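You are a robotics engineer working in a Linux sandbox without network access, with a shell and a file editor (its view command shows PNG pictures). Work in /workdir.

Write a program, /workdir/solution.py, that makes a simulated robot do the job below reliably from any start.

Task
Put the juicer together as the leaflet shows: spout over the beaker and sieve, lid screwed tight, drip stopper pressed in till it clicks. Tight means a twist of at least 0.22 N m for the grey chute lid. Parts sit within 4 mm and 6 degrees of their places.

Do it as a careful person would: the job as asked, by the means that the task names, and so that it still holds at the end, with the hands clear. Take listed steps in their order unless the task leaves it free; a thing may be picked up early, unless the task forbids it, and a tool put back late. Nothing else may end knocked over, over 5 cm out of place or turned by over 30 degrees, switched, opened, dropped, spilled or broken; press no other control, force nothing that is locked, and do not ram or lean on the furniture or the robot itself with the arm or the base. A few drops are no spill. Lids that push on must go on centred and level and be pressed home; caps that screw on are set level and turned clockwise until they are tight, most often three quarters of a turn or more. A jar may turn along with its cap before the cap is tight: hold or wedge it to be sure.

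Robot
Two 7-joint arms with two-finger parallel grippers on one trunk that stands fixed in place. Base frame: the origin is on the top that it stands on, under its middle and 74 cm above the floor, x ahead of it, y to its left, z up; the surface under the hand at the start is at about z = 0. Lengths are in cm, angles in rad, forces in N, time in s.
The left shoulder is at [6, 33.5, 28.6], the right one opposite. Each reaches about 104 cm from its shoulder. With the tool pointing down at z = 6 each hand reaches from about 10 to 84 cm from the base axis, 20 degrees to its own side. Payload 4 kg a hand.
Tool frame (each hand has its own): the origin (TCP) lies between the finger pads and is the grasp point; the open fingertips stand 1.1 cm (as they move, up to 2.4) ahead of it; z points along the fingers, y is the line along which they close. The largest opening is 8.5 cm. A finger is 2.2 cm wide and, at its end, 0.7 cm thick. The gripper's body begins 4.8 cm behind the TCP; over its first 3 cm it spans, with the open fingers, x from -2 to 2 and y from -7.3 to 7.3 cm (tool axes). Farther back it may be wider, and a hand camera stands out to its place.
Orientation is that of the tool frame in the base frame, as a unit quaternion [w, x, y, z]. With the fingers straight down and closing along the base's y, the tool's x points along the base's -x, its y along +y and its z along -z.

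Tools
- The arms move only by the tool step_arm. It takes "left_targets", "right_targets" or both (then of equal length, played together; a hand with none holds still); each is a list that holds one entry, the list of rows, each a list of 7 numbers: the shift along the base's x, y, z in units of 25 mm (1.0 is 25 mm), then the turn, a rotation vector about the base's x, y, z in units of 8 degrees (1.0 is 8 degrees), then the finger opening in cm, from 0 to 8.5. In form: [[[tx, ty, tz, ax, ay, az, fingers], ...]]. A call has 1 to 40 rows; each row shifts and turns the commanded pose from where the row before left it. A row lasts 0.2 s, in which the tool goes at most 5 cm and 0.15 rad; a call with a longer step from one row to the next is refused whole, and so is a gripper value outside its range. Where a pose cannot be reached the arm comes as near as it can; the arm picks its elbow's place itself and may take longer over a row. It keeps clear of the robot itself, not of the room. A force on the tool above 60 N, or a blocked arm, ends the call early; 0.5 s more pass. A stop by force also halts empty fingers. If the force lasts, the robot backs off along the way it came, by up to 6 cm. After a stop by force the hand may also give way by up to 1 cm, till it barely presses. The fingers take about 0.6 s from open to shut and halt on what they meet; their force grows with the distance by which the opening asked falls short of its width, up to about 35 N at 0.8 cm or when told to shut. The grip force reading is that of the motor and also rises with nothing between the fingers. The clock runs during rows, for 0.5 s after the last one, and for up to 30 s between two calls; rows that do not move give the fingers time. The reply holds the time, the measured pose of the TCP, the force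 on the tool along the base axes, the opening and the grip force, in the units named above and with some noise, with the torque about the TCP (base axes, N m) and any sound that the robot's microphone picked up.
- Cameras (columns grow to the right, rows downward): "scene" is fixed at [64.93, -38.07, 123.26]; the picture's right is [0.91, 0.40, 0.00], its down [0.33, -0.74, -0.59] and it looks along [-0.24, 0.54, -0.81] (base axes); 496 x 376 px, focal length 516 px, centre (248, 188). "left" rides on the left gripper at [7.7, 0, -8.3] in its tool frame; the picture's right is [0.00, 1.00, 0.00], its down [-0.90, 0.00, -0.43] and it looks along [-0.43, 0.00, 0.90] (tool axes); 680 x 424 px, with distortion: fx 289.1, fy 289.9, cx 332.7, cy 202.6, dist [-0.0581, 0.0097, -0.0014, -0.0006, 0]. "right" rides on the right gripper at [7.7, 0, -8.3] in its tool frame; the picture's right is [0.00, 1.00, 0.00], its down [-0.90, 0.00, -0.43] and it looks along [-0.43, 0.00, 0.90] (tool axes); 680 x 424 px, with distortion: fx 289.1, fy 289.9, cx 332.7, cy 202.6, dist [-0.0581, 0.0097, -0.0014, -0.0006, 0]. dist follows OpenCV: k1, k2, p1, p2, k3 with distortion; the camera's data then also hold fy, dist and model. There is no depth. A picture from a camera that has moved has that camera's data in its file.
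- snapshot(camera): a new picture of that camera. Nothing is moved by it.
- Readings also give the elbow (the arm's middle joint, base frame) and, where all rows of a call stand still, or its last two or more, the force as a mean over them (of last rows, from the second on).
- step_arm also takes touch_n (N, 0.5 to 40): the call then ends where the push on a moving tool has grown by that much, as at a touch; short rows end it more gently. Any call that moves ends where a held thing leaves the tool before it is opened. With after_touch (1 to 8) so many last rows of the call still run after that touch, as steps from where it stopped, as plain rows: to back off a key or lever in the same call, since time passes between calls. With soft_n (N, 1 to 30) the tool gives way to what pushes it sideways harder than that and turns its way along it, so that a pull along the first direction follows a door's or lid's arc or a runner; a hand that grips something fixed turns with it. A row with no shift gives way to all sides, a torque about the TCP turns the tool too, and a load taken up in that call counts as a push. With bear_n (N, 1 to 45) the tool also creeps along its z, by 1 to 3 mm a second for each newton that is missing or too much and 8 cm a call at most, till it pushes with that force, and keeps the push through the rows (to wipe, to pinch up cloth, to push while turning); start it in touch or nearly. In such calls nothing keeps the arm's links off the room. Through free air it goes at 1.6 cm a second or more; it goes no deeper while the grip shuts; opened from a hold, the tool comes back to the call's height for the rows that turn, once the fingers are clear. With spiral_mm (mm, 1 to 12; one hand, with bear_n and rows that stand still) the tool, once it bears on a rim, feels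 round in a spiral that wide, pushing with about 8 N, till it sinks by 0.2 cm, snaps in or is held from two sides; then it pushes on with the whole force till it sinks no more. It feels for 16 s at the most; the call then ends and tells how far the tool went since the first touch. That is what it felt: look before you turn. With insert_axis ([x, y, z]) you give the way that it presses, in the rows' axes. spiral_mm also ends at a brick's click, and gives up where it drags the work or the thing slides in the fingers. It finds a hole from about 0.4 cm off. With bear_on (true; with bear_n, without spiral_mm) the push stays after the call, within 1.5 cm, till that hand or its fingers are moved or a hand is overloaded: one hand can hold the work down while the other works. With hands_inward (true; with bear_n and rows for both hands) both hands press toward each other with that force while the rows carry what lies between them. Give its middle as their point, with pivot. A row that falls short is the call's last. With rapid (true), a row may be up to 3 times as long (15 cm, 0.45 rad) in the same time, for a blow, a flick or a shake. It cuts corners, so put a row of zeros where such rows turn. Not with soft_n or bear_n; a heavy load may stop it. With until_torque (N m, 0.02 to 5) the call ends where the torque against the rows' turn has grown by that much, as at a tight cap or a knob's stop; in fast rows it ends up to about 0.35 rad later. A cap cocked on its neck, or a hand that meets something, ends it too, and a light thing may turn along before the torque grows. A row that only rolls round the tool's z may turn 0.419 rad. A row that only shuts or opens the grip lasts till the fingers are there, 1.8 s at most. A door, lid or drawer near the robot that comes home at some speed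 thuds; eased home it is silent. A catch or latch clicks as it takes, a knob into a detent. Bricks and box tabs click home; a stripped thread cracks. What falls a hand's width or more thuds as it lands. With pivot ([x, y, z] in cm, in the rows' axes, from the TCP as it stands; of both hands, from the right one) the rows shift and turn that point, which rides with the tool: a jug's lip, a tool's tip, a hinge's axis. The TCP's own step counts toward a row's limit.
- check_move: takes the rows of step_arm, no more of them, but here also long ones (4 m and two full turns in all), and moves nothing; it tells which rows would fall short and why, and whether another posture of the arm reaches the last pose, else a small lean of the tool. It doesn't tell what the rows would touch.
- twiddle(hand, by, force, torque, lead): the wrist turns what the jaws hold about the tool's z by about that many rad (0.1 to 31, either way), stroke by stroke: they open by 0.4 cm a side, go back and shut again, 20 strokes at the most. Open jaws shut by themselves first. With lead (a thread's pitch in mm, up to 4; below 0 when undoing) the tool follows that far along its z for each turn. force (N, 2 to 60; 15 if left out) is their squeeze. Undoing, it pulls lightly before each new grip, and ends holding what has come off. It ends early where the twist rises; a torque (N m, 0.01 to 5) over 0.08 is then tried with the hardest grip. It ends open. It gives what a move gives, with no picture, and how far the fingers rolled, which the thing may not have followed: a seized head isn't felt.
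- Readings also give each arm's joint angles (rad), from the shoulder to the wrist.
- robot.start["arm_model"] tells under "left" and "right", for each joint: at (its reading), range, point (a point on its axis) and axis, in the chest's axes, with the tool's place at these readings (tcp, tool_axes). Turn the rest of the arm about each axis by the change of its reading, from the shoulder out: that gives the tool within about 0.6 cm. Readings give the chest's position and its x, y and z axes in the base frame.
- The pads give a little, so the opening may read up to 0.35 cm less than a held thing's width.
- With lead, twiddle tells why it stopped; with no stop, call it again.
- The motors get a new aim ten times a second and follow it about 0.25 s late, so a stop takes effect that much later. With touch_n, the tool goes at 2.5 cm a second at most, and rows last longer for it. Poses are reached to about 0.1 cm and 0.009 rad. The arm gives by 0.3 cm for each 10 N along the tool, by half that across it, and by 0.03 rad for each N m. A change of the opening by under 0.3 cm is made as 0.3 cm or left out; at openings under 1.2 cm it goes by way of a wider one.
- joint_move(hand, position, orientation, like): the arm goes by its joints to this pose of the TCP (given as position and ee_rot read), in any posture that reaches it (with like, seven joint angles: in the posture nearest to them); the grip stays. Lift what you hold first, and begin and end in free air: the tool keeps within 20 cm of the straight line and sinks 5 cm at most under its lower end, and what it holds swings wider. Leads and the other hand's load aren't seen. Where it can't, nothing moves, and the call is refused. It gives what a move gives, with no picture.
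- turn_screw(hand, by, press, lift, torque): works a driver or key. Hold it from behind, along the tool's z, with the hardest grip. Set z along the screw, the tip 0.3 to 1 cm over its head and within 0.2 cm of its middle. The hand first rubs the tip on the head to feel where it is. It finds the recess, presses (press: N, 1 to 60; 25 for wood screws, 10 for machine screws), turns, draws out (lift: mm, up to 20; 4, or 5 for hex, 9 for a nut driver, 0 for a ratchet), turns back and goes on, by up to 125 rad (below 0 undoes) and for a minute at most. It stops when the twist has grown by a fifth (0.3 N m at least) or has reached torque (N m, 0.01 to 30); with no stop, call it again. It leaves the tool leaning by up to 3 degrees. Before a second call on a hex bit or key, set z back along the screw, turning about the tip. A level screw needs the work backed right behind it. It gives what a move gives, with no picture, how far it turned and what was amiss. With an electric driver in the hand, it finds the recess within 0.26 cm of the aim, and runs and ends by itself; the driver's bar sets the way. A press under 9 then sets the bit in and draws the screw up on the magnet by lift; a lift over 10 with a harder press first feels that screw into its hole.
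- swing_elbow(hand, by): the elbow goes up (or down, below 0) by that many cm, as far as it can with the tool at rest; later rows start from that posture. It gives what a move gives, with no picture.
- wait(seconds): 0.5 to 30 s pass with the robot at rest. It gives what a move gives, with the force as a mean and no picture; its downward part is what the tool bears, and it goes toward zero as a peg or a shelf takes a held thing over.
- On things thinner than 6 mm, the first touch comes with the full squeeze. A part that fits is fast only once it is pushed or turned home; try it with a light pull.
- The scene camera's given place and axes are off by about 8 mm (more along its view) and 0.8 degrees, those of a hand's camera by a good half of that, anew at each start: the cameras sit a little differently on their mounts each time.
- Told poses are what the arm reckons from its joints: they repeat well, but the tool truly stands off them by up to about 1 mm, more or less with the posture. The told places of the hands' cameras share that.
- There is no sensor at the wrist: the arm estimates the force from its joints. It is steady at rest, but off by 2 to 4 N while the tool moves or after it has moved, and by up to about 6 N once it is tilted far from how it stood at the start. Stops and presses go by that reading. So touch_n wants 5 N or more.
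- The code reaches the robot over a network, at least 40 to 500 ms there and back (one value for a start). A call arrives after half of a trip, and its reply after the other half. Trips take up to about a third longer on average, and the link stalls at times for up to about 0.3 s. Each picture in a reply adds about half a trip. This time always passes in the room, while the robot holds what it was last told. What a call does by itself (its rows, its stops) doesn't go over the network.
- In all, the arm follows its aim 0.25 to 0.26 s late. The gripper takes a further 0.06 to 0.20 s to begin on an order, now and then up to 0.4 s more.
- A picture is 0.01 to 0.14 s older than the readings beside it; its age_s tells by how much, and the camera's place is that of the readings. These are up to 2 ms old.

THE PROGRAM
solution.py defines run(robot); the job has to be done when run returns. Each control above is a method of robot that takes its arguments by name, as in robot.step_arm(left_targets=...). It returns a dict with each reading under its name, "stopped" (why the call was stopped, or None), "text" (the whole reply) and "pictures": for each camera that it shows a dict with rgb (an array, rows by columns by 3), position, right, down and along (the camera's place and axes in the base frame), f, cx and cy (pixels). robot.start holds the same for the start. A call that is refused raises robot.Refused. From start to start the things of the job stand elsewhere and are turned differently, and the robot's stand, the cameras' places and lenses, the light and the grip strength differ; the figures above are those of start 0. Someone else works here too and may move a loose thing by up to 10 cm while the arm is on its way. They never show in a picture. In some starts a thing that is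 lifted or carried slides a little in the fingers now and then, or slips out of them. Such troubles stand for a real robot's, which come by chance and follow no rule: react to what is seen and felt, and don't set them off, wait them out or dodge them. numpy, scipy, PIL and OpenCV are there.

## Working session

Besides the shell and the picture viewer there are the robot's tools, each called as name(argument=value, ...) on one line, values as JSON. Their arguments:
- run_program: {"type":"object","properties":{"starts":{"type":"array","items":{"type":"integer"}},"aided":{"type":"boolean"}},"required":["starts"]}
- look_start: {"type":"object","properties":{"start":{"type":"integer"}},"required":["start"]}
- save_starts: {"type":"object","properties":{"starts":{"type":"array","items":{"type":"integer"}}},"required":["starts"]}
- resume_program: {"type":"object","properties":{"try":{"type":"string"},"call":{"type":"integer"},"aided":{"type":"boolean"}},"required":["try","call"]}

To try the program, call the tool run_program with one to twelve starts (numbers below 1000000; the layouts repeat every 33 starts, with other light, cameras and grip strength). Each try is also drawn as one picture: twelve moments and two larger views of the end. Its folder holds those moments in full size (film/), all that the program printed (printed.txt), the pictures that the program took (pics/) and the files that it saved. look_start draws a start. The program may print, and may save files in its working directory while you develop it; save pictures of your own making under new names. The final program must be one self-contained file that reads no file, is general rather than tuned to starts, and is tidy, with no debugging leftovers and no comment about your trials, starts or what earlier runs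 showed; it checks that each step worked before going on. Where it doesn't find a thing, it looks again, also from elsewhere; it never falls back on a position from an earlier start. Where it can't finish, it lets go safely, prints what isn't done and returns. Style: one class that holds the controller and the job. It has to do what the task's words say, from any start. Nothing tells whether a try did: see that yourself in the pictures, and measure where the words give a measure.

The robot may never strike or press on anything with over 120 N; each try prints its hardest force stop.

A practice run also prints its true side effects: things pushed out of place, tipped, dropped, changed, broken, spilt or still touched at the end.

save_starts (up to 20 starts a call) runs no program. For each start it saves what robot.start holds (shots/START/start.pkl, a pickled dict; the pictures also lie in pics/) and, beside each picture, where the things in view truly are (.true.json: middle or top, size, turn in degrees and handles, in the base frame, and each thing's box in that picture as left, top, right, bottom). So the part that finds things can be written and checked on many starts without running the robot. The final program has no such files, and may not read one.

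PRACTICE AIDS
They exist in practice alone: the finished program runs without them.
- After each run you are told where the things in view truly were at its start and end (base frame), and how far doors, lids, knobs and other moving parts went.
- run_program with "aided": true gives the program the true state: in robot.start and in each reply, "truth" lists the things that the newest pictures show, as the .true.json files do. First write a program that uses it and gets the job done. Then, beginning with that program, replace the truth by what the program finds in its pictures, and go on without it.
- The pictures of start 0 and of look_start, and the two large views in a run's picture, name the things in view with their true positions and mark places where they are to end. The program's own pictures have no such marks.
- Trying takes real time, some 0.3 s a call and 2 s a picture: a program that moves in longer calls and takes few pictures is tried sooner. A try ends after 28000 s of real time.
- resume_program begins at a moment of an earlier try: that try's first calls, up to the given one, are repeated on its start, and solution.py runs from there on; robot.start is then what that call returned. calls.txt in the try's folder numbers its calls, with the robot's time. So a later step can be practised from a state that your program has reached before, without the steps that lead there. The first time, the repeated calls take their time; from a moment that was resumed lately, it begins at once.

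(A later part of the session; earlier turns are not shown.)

```bash
cd /workdir/dev && wc -l *.py *.sh && cat job2.py
```

```text
   116 arm.py
    49 dbg.py
   108 dbg2.py
    14 e1.py
    25 e2.py
    31 e3.py
    30 e4.py
    13 e5.py
    28 e6.py
    32 e7.py
   151 geom.py
   244 job0.py
   352 job1.py
   565 job2.py
    45 lib.py
    25 m1.py
    31 m2.py
    16 m3.py
    14 m4.py
    25 m5.py
    26 m6.py
    34 meas.py
    14 mont.py
    93 parts.py
    84 parts_old.py
   138 search.py
   115 search_old.py
    20 shapes0.py
    42 tools.py
   123 vis.py
   123 vis_old.py
     2 log.sh
     2 log2.sh
     2 log3.sh
     3 mk.sh
     5 mk2.sh
  2740 total


# ---------------------------------------------------------------- the job

class Setback(Exception):
    """A step went wrong and has to be begun again."""


class Job:
    """Finds the juicer's parts with the left hand's camera and puts them together in the leaflet's order."""

    def __init__(self, robot):
        self.robot = robot
        self.reading = robot.start
        self.jaws = {"left": 8.5, "right": 8.5}
        self.mount = np.zeros(6)                # how the left camera sits off its told place
        self.white = np.zeros(3)                # the middle tone of the room
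        self.where, self.homes, self.last_seen = {}, {}, {}
        self.undone = set(SHAPES)
        self.held = self.hold = None            # the part in the fingers, and how it was meant to be taken
        self.grip = self.known_grip = None      # its pose in the tool frame: now, and after its last slide
        self.clicked = False

    # ------------------------------------------------------------ moving

    def tool(self, hand="left"):
        w, x, y, z = self.reading[hand + "_ee_rot"]
        return pose(self.reading[hand + "_position"], Rotation.from_quat([x, y, z, w]).as_matrix())

    def follow(self, path, hand="left", speed=4.0, jaws=None, rest=0, **options):
        """Moves through the poses at so many cm a row, then stands still for so many rows."""
        if jaws is not None:
            self.jaws[hand] = jaws
        steps = []
        for frame, following in zip([self.tool(hand)] + path, path):
            step = step_between(frame, following)
            count = math.ceil(max(0.1, np.linalg.norm(step[:3]) / speed, np.linalg.norm(step[3:]) / 0.145))
            steps += [step / count] * count
        rows = [row_of(step, self.jaws[hand]) for step in steps + [np.zeros(6)] * rest]
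        for first in range(0, len(rows), 40):
            self.reading = self.robot.step_arm(**{hand + "_targets": [rows[first:first + 40]]}, **options)
            stopped = self.reading["stopped"] or ""
            self.clicked |= bool(re.search("heard:.*(snap|click)", self.reading["text"]))
            if self.held:
                self.where[self.held] = self.tool() @ self.grip
                if "left the tool" in stopped or self.reading["left_opening"] < 0.5 * self.hold.width:
                    self.note_fall()
                    raise Setback("it slipped out of the fingers")
            if "left the tool" in stopped and len(path) <= 1:
                # Nothing was held: the fingertips only came off what they pressed on.
                return self.follow(path, hand, speed, **options)
            if stopped and not options:
                raise Setback("the arm was stopped on its way")
            if stopped:
                return

    def forget(self, name):
        self.undone.add(name)
        if name in self.where:
            self.last_seen[name] = apply(self.where.pop(name), SHAPES[name].middle)

    def note_fall(self):
        """The held part has fallen, and may have knocked over whatever stood free near by."""
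        fall, self.held = self.where[self.held], None
        for name in self.undone | ({"cup", "beaker", "sieve"} if "bowl" in self.undone else set()):
            if name in self.where and np.linalg.norm((self.where[name] - fall)[:2, 3]) < 15:
                self.forget(name)

    def rise(self, by, speed=2.0):
        self.follow([shifted(self.tool(), UP * by)], speed=speed)

    def set_jaws(self, opening):
        self.follow([], jaws=opening, rest=1)

    def obstacles(self, but=None):
        return [apply(frame, SHAPES[name].edges[::2, 0]) for name, frame in self.where.items() if name != but]

    def roll(self):
        return math.degrees(self.reading["left_joint angles"][6]) + 155

    def raise_elbow(self):
        """Brings the elbow back on top and unwinds the shoulder, for both drift as the hand goes round."""
        outward = apply(self.tool(), -UP * WRIST) - SHOULDER
        joints = self.reading["left_joint angles"]
        if abs(joints[2]) > 1.6 and not self.held:
            self.rise(max(0.0, 38 - self.tool()[2, 3]))
            like = [-math.atan2(outward[1], outward[0]), 0, 0, joints[3], 0, joints[5],
                    math.radians(posture(self.tool())[2] - 155)]
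            self.reading = self.robot.joint_move(hand="left", position=self.reading["left_position"],
                                                 orientation=self.reading["left_ee_rot"], like=like)
        elif abs((self.reading["left_elbow"] - SHOULDER) @ unit(np.cross(UP, outward))) > 17:
            self.reading = self.robot.swing_elbow(hand="left", by=30)

    def travel(self, goal, jaws=None):
        """Takes the left hand and its load to the goal, over whatever stands on the way."""
        self.raise_elbow()
        path = arc(self.tool(), goal, self.roll())
        hand = make_shape(boxes=gripper_boxes(self.jaws["left"]), step=3.0).edges[:, 0]
        if self.held:
            hand = np.vstack([hand, apply(self.grip, SHAPES[self.held].edges[::8, 0])])
        others = np.vstack([points[::3] for points in self.obstacles(self.held)] + [np.zeros((1, 3))])
        ground = BOARD + 9 * (len(self.where) < len(SHAPES))
        floors = []
        for frame in path:
            body = apply(frame, hand)
            near = np.linalg.norm(body[:, None, :2] - others[:, :2], axis=2) < 4.5
            tops = np.maximum(np.where(near, others[:, 2], 0).max(1), ground)
            floors.append(frame[2, 3] + max(0.0, (tops + 2 - body[:, 2]).max()))
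        heights = np.minimum(np.maximum.accumulate(floors), np.maximum.accumulate(floors[::-1])[::-1])
        heights = np.maximum(heights, np.maximum(np.r_[heights[1:], 0], np.r_[0, heights[:-1]]))
        for frame, height in zip(path, heights):
            frame[2, 3] = height
        self.follow(path + [goal], jaws=jaws)
        if np.linalg.norm(step_between(self.tool(), goal) * (1, 1, 1, 10, 10, 10)) > 1.8:
            raise Setback("the arm fell short")

    def within_reach(self, *goals):
        path, roll = [self.tool()], self.roll()
        for goal in goals:
            path += arc(shifted(path[-1], UP * 6), shifted(goal, UP * 6), roll)[::-3][::-1] + [goal]
            roll = posture(goal)[2]
        rows = [row_of(step_between(*pair), self.jaws["left"]) for pair in zip(path, path[1:])]
        try:
            return "fall short" not in self.robot.check_move(left_targets=[rows])["text"]
        except self.robot.Refused:
            return False

    # ------------------------------------------------------------ seeing

    def look(self):
        picture = self.robot.snapshot(camera="left")["pictures"]["left"]
        return make_view(picture, self.tool(), min(8.5, self.reading["left_opening"]))

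    def look_from(self, tool):
        self.travel(tool, jaws=8.5)
        return self.look()

    def camera(self, view):
        return nudged(view.told, self.mount)

    def blockers(self, but):
        return [(SHAPES[name], frame) for name, frame in self.where.items() if name != but]

    def refine(self, views, name, frame, shift, rise, tilt, spin, spreads=(4, 2.5, 1.5, 1.0, 0.7)):
        """The thing's pose near this one that fits the views best, and the share of its outline found in each."""
        shape, others = SHAPES[name], self.blockers(name)
        middle = pose(apply(frame, shape.middle * UP))
        spin = 1e-4 if shape.is_round and abs(frame[2, 2]) > 0.9 else spin

        def place(x):
            return nudged(middle, x) @ inverse(middle) @ frame

        x, shares = fit(lambda x: [(view, self.camera(view), shape, place(x), others) for view in views],
                        (shift, shift, rise, tilt, tilt, spin), spreads)
        return place(x), shares / CLARITY.get(name, 1.0)

    def colours_on(self, view, name, frame, points):
        """The tones at those of a thing's points that the view shows."""
        camera, points = self.camera(view), apply(frame, points)
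        pixels = project(view, apply(inverse(camera), points))
        shown = within(view, pixels) & unhidden(points, camera[:3, 3], [(view.hand, view.tool)] + self.blockers(name))
        return tones(sample(view.smooth, pixels[None])[0][shown]) - self.white if shown.any() else np.zeros((0, 3))

    def evidence(self, views, name, frame, shares):
        """From 0 to 1, how well outline and colour bear out that the thing is there."""
        total, weight = 0.0, 0.1
        for view, share in zip(views, shares):
            points = surface(SHAPES[name], apply(inverse(frame), self.camera(view)[:3, 3]))
            alike = likeness(self.colours_on(view, name, frame, points), COLOURS[name])
            if len(alike):
                total += len(alike) / len(points) * share * min(1.0, np.sort(alike)[len(alike) // 3:].mean() / 0.55)
                weight += len(alike) / len(points)
        return total / weight

    def guesses(self, views, name, poses, centres, rise=0.4, tilt=1e-4):
        """The likeliest poses of a thing, each with its evidence; in doubt, it is upright."""
        balanced = [(view, self.camera(view), tones(view.smooth) - self.white) for view in views]
        found = []
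        for frame in candidates(balanced, SHAPES[name], COLOURS[name], poses, centres, 0.375):
            frame, shares = self.refine(views, name, frame, 1.0, rise, max(tilt, 0.04 * (tilt_of(frame) > 6)), 0.2,
                                        (3, 2, 1.2))
            found.append((self.evidence(views, name, frame, shares) * (1 - (tilt_of(frame) / 360) ** 2), name, frame))
        return found

    def accept(self, guesses, least=0.27):
        """Believes the guesses with enough evidence, the best first, unless their place is taken."""
        for score, name, frame in sorted(guesses, key=lambda guess: -guess[0]):
            if score < least or name in self.where:
                continue
            hosted = name in self.homes and LEAFLET[name].host in self.where and self.is_over_seat(name, frame)
            if hosted or not any(overlap((SHAPES[name], frame), other) for other in self.blockers(name)):
                self.where[name] = frame
                self.homes.setdefault(name, frame)

    def survey(self, attempt):
        """Pictures of the whole work top, from other places at each attempt."""
        ahead, yaw, lean = ((27, 180, 16), (36, -135, 10), (32, 135, 10))[attempt % 3]
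        return [self.look_from(viewpoint((ahead, y, 0), 44, yaw, lean)) for y in (65, 35, 5)]

    def find_base(self, views):
        """Finds the base and, by the orange ring, its beaker side."""
        self.accept(self.guesses(views, "base", [upright((0, 0, 0), yaw) for yaw in range(0, 180, 20)], TILES))
        if "base" not in self.where:
            raise Setback("it is not to be seen")
        rim = [apply(upright((0, -10, 1.02), angle), (2.94, 0, 0)) for angle in range(0, 360, 10)]

        def orange(frame):
            seen = np.vstack([self.colours_on(view, "base", frame, rim) for view in views])
            return (seen[:, 0] - seen[:, 1]).sum() / (len(seen) + 10)

        self.where["base"] = max((self.where["base"] @ upright((0, 0, 0), yaw) for yaw in (0, 180)), key=orange)

    def calibrate(self):
        """Looks at the base from five sides, to learn both its pose and how the camera sits on the hand."""
        base = self.where["base"]
        top = apply(base, (0, 0, 10))
        views = [self.look_from(viewpoint(top, distance, bearing(top) - roll, lean)) for distance, roll, lean in
                 ((25, 265, -5), (22, 185, -35), (32, 185, -5), (24, 115, -5), (24, 50, 30))]

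        def place(x):
            return nudged(base, np.r_[x[6:9], 0, 0, x[9]])

        x, shares = fit(lambda x: [(view, nudged(view.told, x[:6]), SHAPES["base"], place(x), []) for view in views],
                        [0.4] * 3 + [0.01] * 3 + [1, 1, 1, 0.05], (8, 6, 4, 2.5, 1.5, 1, 0.7, 0.7))
        if shares.min() < 0.5:
            raise Setback("it does not look the same from all sides")
        self.mount, self.where["base"] = x[:6], place(x)

    def take_stock(self, attempt):
        self.follow([PARKED], "right")
        views = self.survey(attempt)
        self.white = np.median(np.vstack([tones(view.smooth)[~blind(view)] for view in views]), 0)
        self.where, self.homes = {}, {}
        self.find_base(views)
        self.calibrate()
        self.accept([guess for name in LEAFLET
                     for guess in self.guesses(views, name, standing_poses(SHAPES[name]), TILES, 0.1)])

    def look_round(self, point):
        """Pictures of a place from three sides."""
        views, others = [], self.obstacles()
        for roll in sorted((70, 160, 250), reverse=self.roll() > 160):
            tools = [viewpoint(point, distance, bearing(point) - roll, lean)
                     for distance in (30, 35, 41, 48) for lean in (0, 12)]
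            clear = [tool for tool in tools if strain(shifted(tool, -3 * UP), 8.5, others) < 3]
            views += [self.look_from(tool) for tool in clear[:1]]
        return views

    def find(self, name, attempt):
        """Looks for a part, standing or fallen: round where it was last seen, on its seat, then everywhere."""
        shape, found = SHAPES[name], []
        if name in self.last_seen:
            point = self.last_seen[name] * (1, 1, 0) + UP * BOARD
            seat = self.seat(name) if LEAFLET[name].host in self.where else None
            near_seat = seat is not None and np.linalg.norm((point - seat[:3, 3])[:2]) < 7
            views = self.look_round(seat[:3, 3] if near_seat else point)
            found += self.guesses(views, name, resting_poses(shape), TILES[np.linalg.norm(TILES - point, axis=1) < 15])
            if near_seat:
                poses = [pose((0, 0, 0), seat[:3, :3]) @ frame for frame in cocked_poses(shape)]
                levels = seat[:3, 3] + np.arange(0, LEAFLET[name].entry + 1, 0.7)[:, None] * UP
                found += self.guesses(views, name, poses, levels, tilt=0.12)
            self.accept(found, 0.55)
        if name not in self.where:
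            self.accept(found + self.guesses(self.survey(attempt), name, resting_poses(shape), TILES))

    def confirm(self, name, views):
        """Makes sure that the part still is where it was seen, and measures it from near by."""
        frame, rise = self.where[name], 0.15
        over_board = (frame - self.where["base"])[2, 3]
        if tilt_of(frame) < 1 and abs(over_board) < 0.25 and name != "stopper":
            frame, rise = shifted(frame, -UP * over_board), 0.05
        frame, shares = self.refine(views, name, frame, 1.0, rise, 0.04 if tilt_of(frame) > 1 else 1e-4, 0.1)
        if shares.min() < 0.42 or self.evidence(views, name, frame, shares) < 0.33:
            raise Setback("it is no longer where it was")
        self.where[name] = frame

    def sense_grip(self, fresh=False):
        """Looks how the held part lies in the fingers now; unless freshly taken, it may have slid or swung."""
        view, name = self.look(), self.held
        shape, camera, others = SHAPES[name], self.camera(view), self.blockers(name)
        pads = pose(UP * (fingertip(self.hold.width) - 0.8))
        curve = np.array([0, 0, 0, 0, 0, 1 / self.known_grip[1, 3] if LEAFLET[name].wall else 0])

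        def grip(x):
            return nudged(pads, x + x[0] * curve) @ inverse(pads) @ self.known_grip

        def scene(x):
            return [(view, camera, shape, view.tool @ grip(x), others)]

        best, (share,) = fit(scene, (0.1, 0.08, 0.04, 0.005, 0.007, 0.01))
        moved, start = fresh, best
        if not fresh:
            scores = match(view, camera, shape, view.tool @ np.array([grip(x) for x in SLIDES]))
            for pitch, margin in ((0.007, 0.09), (0.1, 0.15)):
                rough = SLIDES[np.argmax(scores * (np.abs(SLIDES[:, 4]) < 3 * pitch))]
                fits = [fit(scene, (0.5, 0.1, 0.5, 0.015, pitch, 0.02), start=x) for x in (start, rough)]
                slid, (better,) = max(fits, key=lambda result: result[1])
                if better > share + margin:
                    best, share, moved = slid, better, True
        self.grip = grip(best)
        self.where[name] = view.tool @ self.grip
        if moved:
            self.known_grip = self.grip
        return view

    def seat(self, name):
        return self.where[LEAFLET[name].host] @ pose(LEAFLET[name].seat)

    def above_seat(self, name):
        return (self.where[name] - self.seat(name))[2, 3]

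    def is_over_seat(self, name, frame):
        """Whether a part in this pose would rest on its host, rather than beside it or sunk into it."""
        offset = apply(frame, SHAPES[name].middle) - apply(self.seat(name), SHAPES[name].middle)
        return np.linalg.norm(offset[:2]) < 4 and -0.3 < offset[2] < LEAFLET[name].entry + 3

    def is_seated(self, name, play):
        error = inverse(self.seat(name)) @ self.where[name]
        period = 360 / LEAFLET[name].spins
        twist = 0 if SHAPES[name].is_round else (yaw_of(error) + period / 2) % period - period / 2
        return np.linalg.norm(error[:2, 3]) < 0.45 and error[2, 3] < play and max(tilt_of(error), abs(twist)) < 5.5

    def check(self, name, tool, play):
        """Looks from this pose whether the part is on its seat, or at most so far above it."""
        if np.linalg.norm(step_between(self.tool(), tool)) > 2:
            self.travel(tool)
        views, expected = [self.look()], shifted(self.where[name], -UP * self.above_seat(name))
        frame, (share,) = self.refine(views, name, expected, 0.3, 0.15, 0.02, 0.05)
        loose, (better,) = self.refine(views, name, self.where[name], 0.5, 0.5, 0.12, 0.1)
        if better > share + 0.1 and self.is_over_seat(name, loose):
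            frame, share = loose, better
        self.where[name] = frame
        if share < (0.45 if self.clicked else LEAFLET[name].shown) or not self.is_seated(name, play):
            raise Setback("it does not sit right")

    # ------------------------------------------------------------ handling

    def plan(self, name, target):
        """The easiest way to bring the part to the target: its pose and the target's, as spun, and the hold."""
        others, lying = self.obstacles(name), tilt_of(self.where[name]) > 6
        spins = [upright((0, 0, 0), yaw) for yaw in np.arange(LEAFLET[name].spins) * 360 / LEAFLET[name].spins]

        def easiest(frame, hold, opening):
            floor = BOARD * (apply(frame, SHAPES[name].edges[:, 0])[:, 2].min() > BOARD / 2)
            tools = [frame @ spin @ hold.tool for spin in spins]
            costs = [strain(tool, opening, others, floor) + (tool[2, 1] / 0.15) ** 2
                     if abs(tool[2, 1]) < 0.4 and tool[2, 2] < -0.3 else np.inf for tool in tools]
            return min(costs), frame @ spins[np.argmin(costs)]

        plans = []
        for hold in holds(name, lying):
            take, start = easiest(self.where[name], hold, hold.gap)
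            if take < 60:
                put, end = easiest(target, hold, hold.width + 0.8)
                plans.append((take + put + hold.penalty, start, end, hold))
        for cost, start, end, hold in sorted(plans, key=lambda entry: entry[0])[:12]:
            if cost < 80 and (not lying or self.within_reach(start @ hold.tool, end @ hold.tool)):
                return start, end, hold
        raise Setback("the hand cannot get at it")

    def fetch(self, name, hold):
        """Looks at the part twice on the way in, takes it and lifts it."""
        points = apply(inverse(hold.tool), SHAPES[name].edges[:, 0])
        clear = fingertip(hold.width) - points[np.abs(points[:, 0]) < 3, 2].min() + 1

        def short(by):
            return self.where[name] @ hold.tool @ pose(-UP * by)

        self.travel(short(11), jaws=hold.gap)
        views = [self.look()]
        self.confirm(name, views)
        self.follow([short(clear)], speed=2.5)
        views.append(self.look())
        self.confirm(name, views)
        self.follow([short(clear - 0.3), short(0)], speed=0.5, touch_n=8)
        if np.linalg.norm((self.tool() - short(0))[:3, 3]) > 0.45:
            raise Setback("something is in the way of the fingers")
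        self.set_jaws(hold.width - 0.4 if name == "seal" else 0)
        squash = hold.width - self.reading["left_opening"]
        if not -0.3 < squash < (1.7 if name == "seal" else 0.55 * min(1.0, hold.width)):
            self.set_jaws(hold.gap)
            raise Setback("the fingers missed it")
        self.held, self.hold = name, hold
        self.grip = self.known_grip = inverse(self.tool()) @ self.where[name]
        self.grip[1, 3] = inverse(hold.tool)[1, 3]
        self.sense_grip(fresh=True)
        self.rise(3, speed=1)

    def carrying(self, frame, height):
        """The tool pose that has the held part so far above this pose."""
        return shifted(frame, UP * height) @ inverse(self.grip)

    def insert(self, name, spin):
        """Lines the held part up over its seat by eye and lowers it, feeling round for the way in if it must."""
        step, seat = LEAFLET[name], self.seat(name) @ spin
        hover = step.entry + 0.9
        self.travel(self.carrying(seat, 4.4 if name == "seal" else hover))
        if name == "seal":
            # It squashes in a firm grip, so it gets one only when it is round the shaft.
            self.sense_grip()
            self.follow([self.carrying(seat, 4.2), self.carrying(seat, hover)], speed=0.4, touch_n=7)
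            self.set_jaws(0)
        self.clicked = False
        for _ in range(6):
            view = self.sense_grip()
            host, (share,) = self.refine([view], step.host, self.where[step.host], 0.1, 0.01, 0.001,
                                         0.01 if step.host == "bowl" else 0.001, (2.5, 1.5, 1, 0.7))
            seat = (host if share > 0.45 else self.where[step.host]) @ pose(step.seat) @ spin
            error = step_between(self.tool(), self.carrying(seat, hover))
            if np.linalg.norm(error[:3]) > 0.35 or np.linalg.norm(error[3:]) > 0.03:
                self.follow([self.carrying(seat, hover)], speed=0.5, touch_n=7)
                continue
            self.follow([self.carrying(seat, hover), self.carrying(seat, -step.push)], speed=0.3, touch_n=7)
            if self.above_seat(name) > step.play:
                self.follow([], rest=2, bear_n=10, spiral_mm=3, insert_axis=[0, 0, -1])
            self.sense_grip()
            if self.above_seat(name) < -step.push - 0.15:
                # The bowl has rocked under the push, and would toss the part if it fell back.
                self.follow([self.carrying(seat, -step.push)], speed=0.15)
            if self.above_seat(name) <= step.play:
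                return
            self.follow([self.carrying(seat, hover)], speed=1.5)
        raise Setback("it does not go in")

    def release(self):
        self.held = None
        self.set_jaws(min(8.5, max(0.6, self.hold.width - 0.1, self.reading["left_opening"]) + 0.8))

    def put_back(self, home):
        """Stands the held part down where it stood at first."""
        self.travel(self.carrying(home, 3))
        self.sense_grip()
        self.follow([self.carrying(home, 2), self.carrying(home, -0.5)], speed=0.3, touch_n=6)
        self.where[self.held] = home
        self.release()
        self.rise(7)

    def press_seal(self, axes):
        """Presses the seal down with a fingertip on either side of the hub."""
        home = tips_at(apply(self.seat("seal"), UP * SHAPES["seal"].top), axes, 2.3)
        self.travel(shifted(home, UP * 6), jaws=2.3)
        self.follow([shifted(home, UP * 2), shifted(home, -UP * 0.3)], speed=0.4, touch_n=6)
        for force in (15, 45):
            self.follow([], rest=5, bear_n=force)
        self.rise(7)

    def press_stopper(self):
        """The left hand holds the bowl down by its far wall, lest it tip, while the right one presses."""
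        bowl = self.where["bowl"]
        far = bowl @ upright((0, 0, 0), -20)
        pinch = far @ tips_at((0, LEAFLET["bowl"].wall, 4.6), tool_axes(180), 0.5)
        home = bowl @ tips_at(LEAFLET["stopper"].seat + UP * SHAPES["stopper"].top, tool_axes(70), 0)
        aside = shifted(home, bowl[:3, :3] @ (4, -18, 12))
        self.travel(shifted(pinch, UP * 3), jaws=1.6)
        self.follow([pinch], speed=0.5, touch_n=8)
        self.set_jaws(0)
        if self.reading["left_opening"] < 0.25:
            raise Setback("the fingers missed the bowl's wall")
        self.follow([], rest=4, bear_n=18, bear_on=True)
        try:
            self.follow([aside, shifted(home, UP * 3)], "right", jaws=0)
            self.follow([shifted(home, -UP * 0.3)], "right", speed=0.3, touch_n=6)
            for force in (20, 33, 45):
                if not self.clicked:
                    self.follow([], "right", rest=6, bear_n=force)
            if not self.clicked:
                self.follow([shifted(self.tool("right"), -UP * 1.35)], "right", speed=0.15, rest=4)
        finally:
            self.follow([shifted(home, UP * 6), aside, PARKED], "right")
        self.set_jaws(1.6)
        self.rise(4)
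        if not self.clicked:
            raise Setback("it does not click")

    def screw_lid(self, taking):
        """Turns the lid clockwise by its chute until the twist is well above what counts as tight."""
        self.follow([taking], speed=1, jaws=LEAFLET["lid"].width + 1.6, touch_n=8)
        self.reading = self.robot.twiddle(hand="left", by=12, force=30, torque=0.32, lead=4)
        self.jaws["left"] = self.reading["left_opening"]
        tight = "torque asked for" in (self.reading["stopped"] or "")
        self.rise(7)
        if not tight:
            raise Setback("it is not tight")

    # ------------------------------------------------------------ the steps

    def put_on(self, name, attempt):
        step = LEAFLET[name]
        for other in LEAFLET:
            if other not in self.where:
                self.find(other, attempt)
        if name not in self.where:
            raise Setback("it is not to be seen")
        if name == "seal" and np.linalg.norm((self.where[name] - self.seat(name))[:2, 3]) < 1:
            # Round the shaft it only needs pressing; pulled off the hub, it would take the bowl along.
            self.where[name] = self.seat(name)
        if step.stands and tilt_of(self.where[name]) > 6:
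            self.where[name], home, hold = self.plan(name, self.homes[name])
            self.fetch(name, hold)
            self.put_back(home)
        self.where[name], end, hold = self.plan(name, self.seat(name))
        above = shifted(end @ hold.tool, UP * 7)
        if not self.is_seated(name, step.play + 0.3):
            self.fetch(name, hold)
            self.insert(name, inverse(self.seat(name)) @ end)
            self.release()
            self.rise(7)
            self.check(name, above, step.play + 0.3)
        error = inverse(self.seat(name)) @ self.where[name]
        self.where[name] = self.seat(name) @ upright(error[:3, 3] * (0.5, 0.5, 0), yaw_of(error))
        if name == "seal":
            self.press_seal(above[:3, :3])
        elif name == "stopper" and not self.clicked:
            self.press_stopper()
        elif name == "lid":
            self.screw_lid(shifted(end @ hold.tool, UP * 0.45))
        else:
            return
        self.check(name, above, 0.35)

    def clear_hand(self, go_home):
        """Gets the left hand empty and up out of the way; its load goes home, or else onto what is below."""
        if self.held and go_home:
            self.rise(3)
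            home, others = self.homes[self.held], self.obstacles(self.held)
            spins = np.arange(LEAFLET[self.held].spins) * 360 / LEAFLET[self.held].spins
            self.put_back(min((home @ upright((0, 0, 0), yaw) for yaw in spins),
                              key=lambda frame: strain(self.carrying(frame, 0), self.hold.gap, others)))
        elif self.held:
            self.follow([shifted(self.tool(), -UP * self.tool()[2, 3])], speed=0.5, touch_n=6)
            self.release()
        self.set_jaws(min(8.5, max(self.jaws["left"], self.reading["left_opening"] + 0.8, 1.4)))
        self.rise(min(8.0, max(0.0, 36 - self.tool()[2, 3])))

    def succeeds(self, what, action, *arguments):
        try:
            action(*arguments)
            return True
        except (Setback, self.robot.Refused) as why:
            print(f"{what}: {why}")
            return False

    def get_clear(self):
        for go_home in (True, True, False):
            if self.succeeds("hand", self.clear_hand, go_home):
                return

    def run(self):
        order, setbacks = ["base", *LEAFLET], dict.fromkeys(SHAPES, 0)
        while self.undone and not self.held and max(setbacks.values()) < 7:
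            name = min(self.undone, key=order.index)
            if self.succeeds(name, self.take_stock if name == "base" else partial(self.put_on, name), setbacks[name]):
                self.undone.remove(name)
                print(f"{name}: in place")
            else:
                setbacks[name] += 1
                self.get_clear()
                self.forget(name)
        self.get_clear()
        left = [name for name in LEAFLET if name in self.undone]
        print("Not done: " + ", ".join(left) if left else "The juicer is put together.")


def run(robot):
    Job(robot).run()
```

```bash
cd /workdir/dev && cat arm.py dbg2.py mk2.sh log3.sh
```

```text
# ---------------------------------------------------------------- the arm

DOWN = np.diag([-1.0, 1.0, -1.0])
SHOULDER = np.array([6.0, 33.5, 28.6])
UPPER_ARM, FOREARM, WRIST = 42.1, 31.4, 31.0
LENS, SIGHT = np.array([7.7, 0.0, -8.3]), np.array([-0.43, 0.0, 0.903])
PARKED = pose((35, -25, 35), DOWN)
BOARD = 0.9
TILES = np.array([(x, y, BOARD) for x in range(11, 52, 6) for y in range(-13, 86, 6)])
SLIDES = np.array([(x, 0, z, 0, pitch, 0) for x in np.arange(-8, 9) * 0.14 for z in np.arange(-8, 9) * 0.14
                   for pitch in np.arange(-5, 6) * 0.05])


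def tool_axes(yaw, lean=0.0):
    return turn(UP * math.radians(yaw)) @ turn([0, math.radians(lean), 0]) @ DOWN


def tips_at(point, axes, opening):
    """The tool pose that has the fingertips at the point."""
    return pose(point, axes) @ pose(-UP * fingertip(opening))


def viewpoint(target, distance, yaw, lean):
    """The tool pose from which its camera looks at the target."""
    axes = tool_axes(yaw, lean)
    return pose(np.asarray(target) - axes @ (LENS + distance * SIGHT), axes)


def bearing(point):
    return math.degrees(math.atan2(point[1] - SHOULDER[1], point[0] - SHOULDER[0]))


def posture(tool):
    """With the left elbow up: the wrist's distance from the shoulder, and its bend and roll in degrees."""
    out = apply(tool, -UP * WRIST) - SHOULDER
    reach, side = np.linalg.norm(out), unit(np.cross(UP, out))
    cosine = (reach ** 2 + FOREARM ** 2 - UPPER_ARM ** 2) / (2 * reach * FOREARM)
    forearm = turn(side * math.acos(np.clip(cosine, -1, 1))) @ unit(out)
    hinge = np.cross(forearm, tool[:3, 2])
    hinge = hinge * math.copysign(1, hinge @ side) + 0.3 * side
    roll = math.degrees(math.atan2(hinge @ tool[:3, 0], hinge @ tool[:3, 1]))
    return reach, math.degrees(math.acos(np.clip(forearm @ tool[:3, 2], -1, 1))), (roll + 25) % 360 - 25


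def arc(start, goal, roll):
    """Tool poses that swing the wrist round the shoulder to the goal and keep its roll within range."""
    wrists = np.array([apply(frame, -UP * WRIST) for frame in (start, goal)])
    yaws = [yaw_of(frame[:3, :3] @ DOWN) for frame in (start, goal)]
    ends = np.array([np.r_[np.linalg.norm((wrist - SHOULDER)[:2]), bearing(wrist), wrist[2], yaw,
                           rotvec(tool_axes(yaw).T @ frame[:3, :3])]
                     for wrist, yaw, frame in zip(wrists, yaws, (start, goal))])
    rough = yaws[0] + ends[1, 1] - ends[0, 1] + roll - posture(goal)[2]
    ends[1, 3] = rough + wrapped(yaws[1] - rough)
    change = ends[1] - ends[0]
    count = math.ceil(max(0.1, np.linalg.norm((goal - start)[:3, 3]) / 6, abs(change[3]) / 16,
                          np.linalg.norm(change[4:]) / 0.2))
    path = []
    for radius, angle, height, yaw, *lean in np.linspace(*ends, count + 1):
        wrist = apply(upright((*SHOULDER[:2], 0), angle), (radius, 0, height))
        path.append(pose(wrist, tool_axes(yaw) @ turn(lean)) @ pose(UP * WRIST))
    return path


def step_between(frame, other):
    """The shift in cm and the turn in rad from one pose to the other, in the base's axes."""
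    return np.r_[(other - frame)[:3, 3], rotvec(other[:3, :3] @ frame[:3, :3].T)]


def row_of(step, opening):
    return [float(x) for x in (*step[:3] / 2.5, *np.degrees(step[3:]) / 8, opening)]


def box_gaps(points, boxes):
    """Each point's distance from the nearest box, below 0 inside."""
    beyond = np.maximum(boxes[..., 0] - points[:, None], points[:, None] - boxes[..., 1])
    return (np.linalg.norm(np.maximum(beyond, 0), axis=2) + np.minimum(beyond.max(2), 0)).min(1)


def strain(tool, opening, obstacles, floor=BOARD):
    """How awkward a pose of the left hand is, by its joints and by the clouds of points that it comes near."""
    reach, bend, roll = posture(tool)
    total = ((roll - 160) / 110) ** 6 + ((roll - 170) / 150) ** 2
    boxes = np.reshape(gripper_boxes(opening) + [(4.5, 10.5, -2.5, 2.5, -12, -6)], (-1, 3, 2))
    corners = apply(tool, np.vstack([boxes[:, (0, 1, 2), corner] for corner in np.ndindex(2, 2, 2)]))
    excesses = ((25.8 - reach) * 2, reach - 68, (bend - 112) / 4,
                13 - np.linalg.norm((apply(tool, (8, 0, -9)) - SHOULDER)[:2]),
                np.minimum(10 - corners[:, 0], 28 - corners[:, 2]).max(),
                (floor + 0.2 - corners[:, 2].min()) * 12)
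    total += np.exp(np.minimum(excesses, 20)).sum()
    boxes[:, 2, 0] = -40
    back = inverse(tool)
    for points in obstacles:
        local = apply(back, points)
        local = local[(np.abs(local[:, :2]) < 13).all(1) & (local[:, 2] < 5)]
        if len(local):
            total += 10 * math.exp(-box_gaps(local, boxes).min() / 0.3)
    return total


def holds(name, lying):
    """The ways to take a part: the tool's pose in the part's frame, the width and a penalty."""
    step = LEAFLET[name]
    places = [(step.width, step.tip, around) for around in (range(0, 360, 90) if step.spins == 1 else (0,))]
    leans, pads = step.leans, [(0.0, 1.1)]
    if lying:
        places += [(*step.spare, 90)] if step.spare else []
        leans = range(-30, 31, 10) if step.wall else range(-70, 71, 10)
        pads += [] if step.wall else [(0.0, 0.55), (0.55, 0.55), (-0.55, 0.55)]
    for (width, tip, around), lean, (off, deep) in itertools.product(places, leans, pads):
        for side in (0, 180) if step.wall else (0,):
            pivot = upright((0, 0, 0), around) @ pose((0, step.wall, tip + 1.1), tool_axes(side, lean))
            penalty = (lean / (80 if lying else 20)) ** 2 + lean / 100 * (not lying) + abs(off) + 1.1 - deep
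            yield Record(tool=pivot @ pose((off, 0, deep - fingertip(width))), width=width, penalty=penalty,
                         gap=min(8.5, width + 1.6))


import pickle, time, builtins, traceback
np.set_printoptions(precision=3, suppress=True, linewidth=200)
LOG = []
def log(*a):
    if not LOG: LOG.append(open('log.txt', 'a'))
    builtins.print(*a, file=LOG[0], flush=True)
def print(*a):
    log('>>>', *a)
    if 'in place' not in str(a[0]): builtins.print(*a)
TRUE = dict(beaker='orange beaker', cup='black pulp cup', sieve='white sieve', bowl='grey juicing bowl', seal='red seal', wiper='green wiper ring', basket='strainer basket', auger='brown auger', hopper='cream hopper', pusher='black pusher', gate='yellow pulp gate', lid='grey chute lid', stopper='orange drip stopper', base='juicer base')
def fmt(F): return '%s tilt %.0f yaw %.0f' % (F[:3, 3].round(2), tilt_of(F), yaw_of(F))
class Spy:
    def __init__(s, r): s.r = r; s.start = r.start; s.Refused = r.Refused; s.n = 0; s.last = r.start; s.job = None; s.c0 = 0; s.truth = {t['name']: t for t in r.start.get('truth') or []}; s.stamp = {}
    def true(s, n):
        t = s.truth.get(TRUE[n])
        return 'TRUE@%s %s yaw %s tilt %s z %s' % (s.stamp.get(TRUE[n]), t['centre'], t['yaw'], t['tilt'], t['foot_top_z']) if t else ''
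    def inhand(s, n, fresh):
        t = s.truth.get(TRUE[n])
        if not t: return ''
        c = apply(inverse(s.job.tool()), t['centre'])
        if fresh: s.c0 = c
        d = c - s.c0
        est = apply(s.job.tool() @ s.job.grip, (0, 0.1 * (n == 'bowl'), t['size'][2] / 2))
        return 'true %s tilt %d err %s%s' % (d.round(2), t['tilt'], (est - t['centre']).round(2), ' MOVED' * bool(np.linalg.norm(d) > 0.22))
    def __getattr__(s, k):
        def call(**kw):
            s.n += 1
            o = getattr(s.r, k)(**kw)
            for t in o.get('truth') or []: s.truth[t['name']] = t; s.stamp[t['name']] = s.n
            if k == 'snapshot':
                cam = kw['camera']; p = dict(o['pictures'][cam]); j = s.job
                p['tool'] = j.tool(cam); p['opening'] = min(8.5, s.last[cam + '_opening'])
                p['truth'] = o.get('truth'); p['camera'] = cam
                p['state'] = {a: b for a, b in vars(j).items() if a not in ('robot', 'reading')}
                p['rgb'] = cv2.imencode('.png', p['rgb'])[1]
                pickle.dump(p, open('v%03d.pkl' % s.n, 'wb'))
                log('  [%d] snap %s' % (s.n, cam))
            elif 'time' in o and k != 'check_move':
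                s.last = o; h = 'right' if 'right_targets' in kw or kw.get('hand') == 'right' else 'left'
                R = Rotation.from_quat(np.roll(o[h + '_ee_rot'], -1)).as_matrix() @ DOWN
                extra = [l for l in o['text'].split('\n') if not l.startswith(('time', 'left', 'right_', 'right joints', 'chest', 'stopped in'))]
                log('  [%d] %.0fs %s%s %s' % (s.n, o['time'], h[0], '' if k == 'step_arm' else k, {a: b for a, b in kw.items() if 'targets' not in a and a != 'hand'} or ''), o[h + '_position'], 'yaw %.1f tilt %.1f' % (yaw_of(R), tilt_of(R)), 'F', o[h + '_ft_force'], 'g', o[h + '_opening'], o[h + '_finger_force'], 'j', ' '.join('%.1f' % a for a in o[h + '_joint angles']), 'el %.0f' % ((np.array(o['left_elbow']) - SHOULDER) @ unit(np.cross(UP, np.array(o['left_position']) - WRIST * Rotation.from_quat(np.roll(o['left_ee_rot'], -1)).as_matrix()[:, 2] - SHOULDER))), extra or '', (o['stopped'] or '')[:150])
            else:
                log('  [%d] %s %s' % (s.n, k, o['text']))
            return o
        return call
class Dev(Job):
    drops = {}
    quiet = False
    def refine(s, views, name, frame, *a):
        F, sh = Job.refine(s, views, name, frame, *a)
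        if not Dev.quiet: log('   fit', name, 'moved', (F - frame)[:3, 3].round(2), fmt(F), sh.round(2))
        return F, sh
    def guesses(s, views, name, *a, **k):
        Dev.quiet = True; t = time.time(); G = Job.guesses(s, views, name, *a, **k); Dev.quiet = False
        log('   guesses', name, '%.0fs' % (time.time() - t), ' | '.join('%.2f %s t%.0f' % (g[0], apply(g[2], SHAPES[name].middle).round(1), tilt_of(g[2])) for g in sorted(G, key=lambda g: -g[0])[:4]), s.robot.true(name))
        return G
    def sense_grip(s, fresh=False):
        before = s.known_grip; v = Job.sense_grip(s, fresh); d = step_between(before, s.grip)
        c = apply(s.grip, SHAPES[s.held].middle) - apply(before, SHAPES[s.held].middle)
        log('   grip', s.held, c.round(2), np.degrees(d[3:]).round(1), 'SLID' * (s.known_grip is not before and not fresh), 'above %.2f' % s.above_seat(s.held), s.robot.inhand(s.held, fresh))
        return v
    def plan(s, name, target):
        a, b, h = Job.plan(s, name, target); o = s.obstacles(name)
        log(name, 'plan', 'w', h.width, 'pen %.2f' % h.penalty, 'take %.2f' % strain(a @ h.tool, h.gap, o), fmt(a @ h.tool @ pose((0, 0, 0), DOWN)), 'put %.2f' % strain(b @ h.tool, h.width + .8, o), fmt(b @ h.tool @ pose((0, 0, 0), DOWN)))
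        return a, b, h
    def is_seated(s, name, play):
        ok = Job.is_seated(s, name, play); e = inverse(s.seat(name)) @ s.where[name]
        if np.linalg.norm(e[:3, 3]) < 6: log('   RESULT', name, ok, fmt(e), s.robot.true(name))
        return ok
    def travel(s, goal, jaws=None):
        if s.held in Dev.drops:
            f = Dev.drops.pop(s.held); follow = s.follow
            def dropping(path, **k):
                del s.follow
                n = max(2, int(len(path) * f)); follow(path[:n]); log('   DROP', s.held, fmt(s.where[s.held]))
                follow([shifted(path[n - 1], (path[min(n, len(path) - 1)] - path[n - 1])[:3, 3] * 0.3)], jaws=min(8.5, s.hold.width + 1.0), rest=2)
                s.note_fall(); raise Setback('dropped on purpose')
            s.follow = dropping
        Job.travel(s, goal, jaws)
    doubt = ()
    def put_on(s, name, attempt):
        Job.put_on(s, name, attempt)
        if name in Dev.doubt: Dev.doubt.remove(name); raise Setback('doubted on purpose')
def next_case():
    import os, fcntl
    with open('/tmp/cases.txt', 'r+') as f:
        fcntl.flock(f, fcntl.LOCK_EX); L = f.read().split('\n'); f.seek(0); f.truncate(); f.write('\n'.join(L[1:]))
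    builtins.print('CASE', L[0]); log('CASE', L[0]); exec(L[0])
def restore(job, path):
    vars(job).update(pickle.load(open('/workdir/runs/' + path, 'rb'))['state'])
def run(robot):
    spy = Spy(robot); job = Dev(spy); spy.job = job
    try: exec(SCRIPT, dict(globals(), job=job, spy=spy, robot=robot))
    except Exception: builtins.print(traceback.format_exc()[-1500:])
    log('END', *['\n  %s %s' % (n, spy.true(n)) for n in LEAFLET])
def seal_case(job, spy, offset, height, tilt=(0, 0, 0)):
    job.where['seal'], end, hold = job.plan('seal', job.seat('seal'))
    job.fetch('seal', hold); job.travel(job.carrying(end, 4.4)); job.sense_grip()
    if offset is None:
        job.follow([job.carrying(end, 1.9)], speed=0.4); job.set_jaws(0); job.sense_grip()
        job.follow([job.carrying(end, 0)], speed=0.3, touch_n=7); job.follow([], rest=5, bear_n=35); job.sense_grip()
    else:
        job.follow([job.carrying(shifted(end, np.r_[offset, 0]) @ pose((0, 0, 0), turn(tilt)), 4.4), job.carrying(shifted(end, np.r_[offset, 0]) @ pose((0, 0, 0), turn(tilt)), height)], speed=0.4)
    job.release(); job.rise(7); job.look(); log('LET GO', spy.true('seal'), spy.true('bowl'))
    job.forget('seal'); job.undone = {'seal'}; job.run(); log('FINAL', spy.true('seal'), spy.true('bowl'))
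#!/bin/bash
# mk2.sh [script]: with a script, the logging wrapper is added
cd /workdir; cat dev/geom.py dev/vis.py dev/search.py dev/parts.py dev/arm.py dev/job2.py > solution.py
if [ -n "$1" ]; then cat dev/dbg2.py >> solution.py; python3 -c "import sys; print('SCRIPT =', repr(sys.argv[1]))" "$1" >> solution.py; fi
python3 -c "exec(open('solution.py').read())"
#!/bin/bash
grep -v "\] snap \|^  [a-z]* *TRUE\|^  [a-z]* $" /workdir/runs/$1/log.txt | sed 's/stopped in row \([0-9]*\) (\(left\|right\) hand): the force on the tool changed by as much as was asked[^[]*/TOUCH /; s/ j -\?[0-9].* el -\?[0-9]*//; s/; the commanded pose is now the measured one//; s/, .insert_axis.: \[0, 0, -1\]//' | cut -c1-${2:-230}
```

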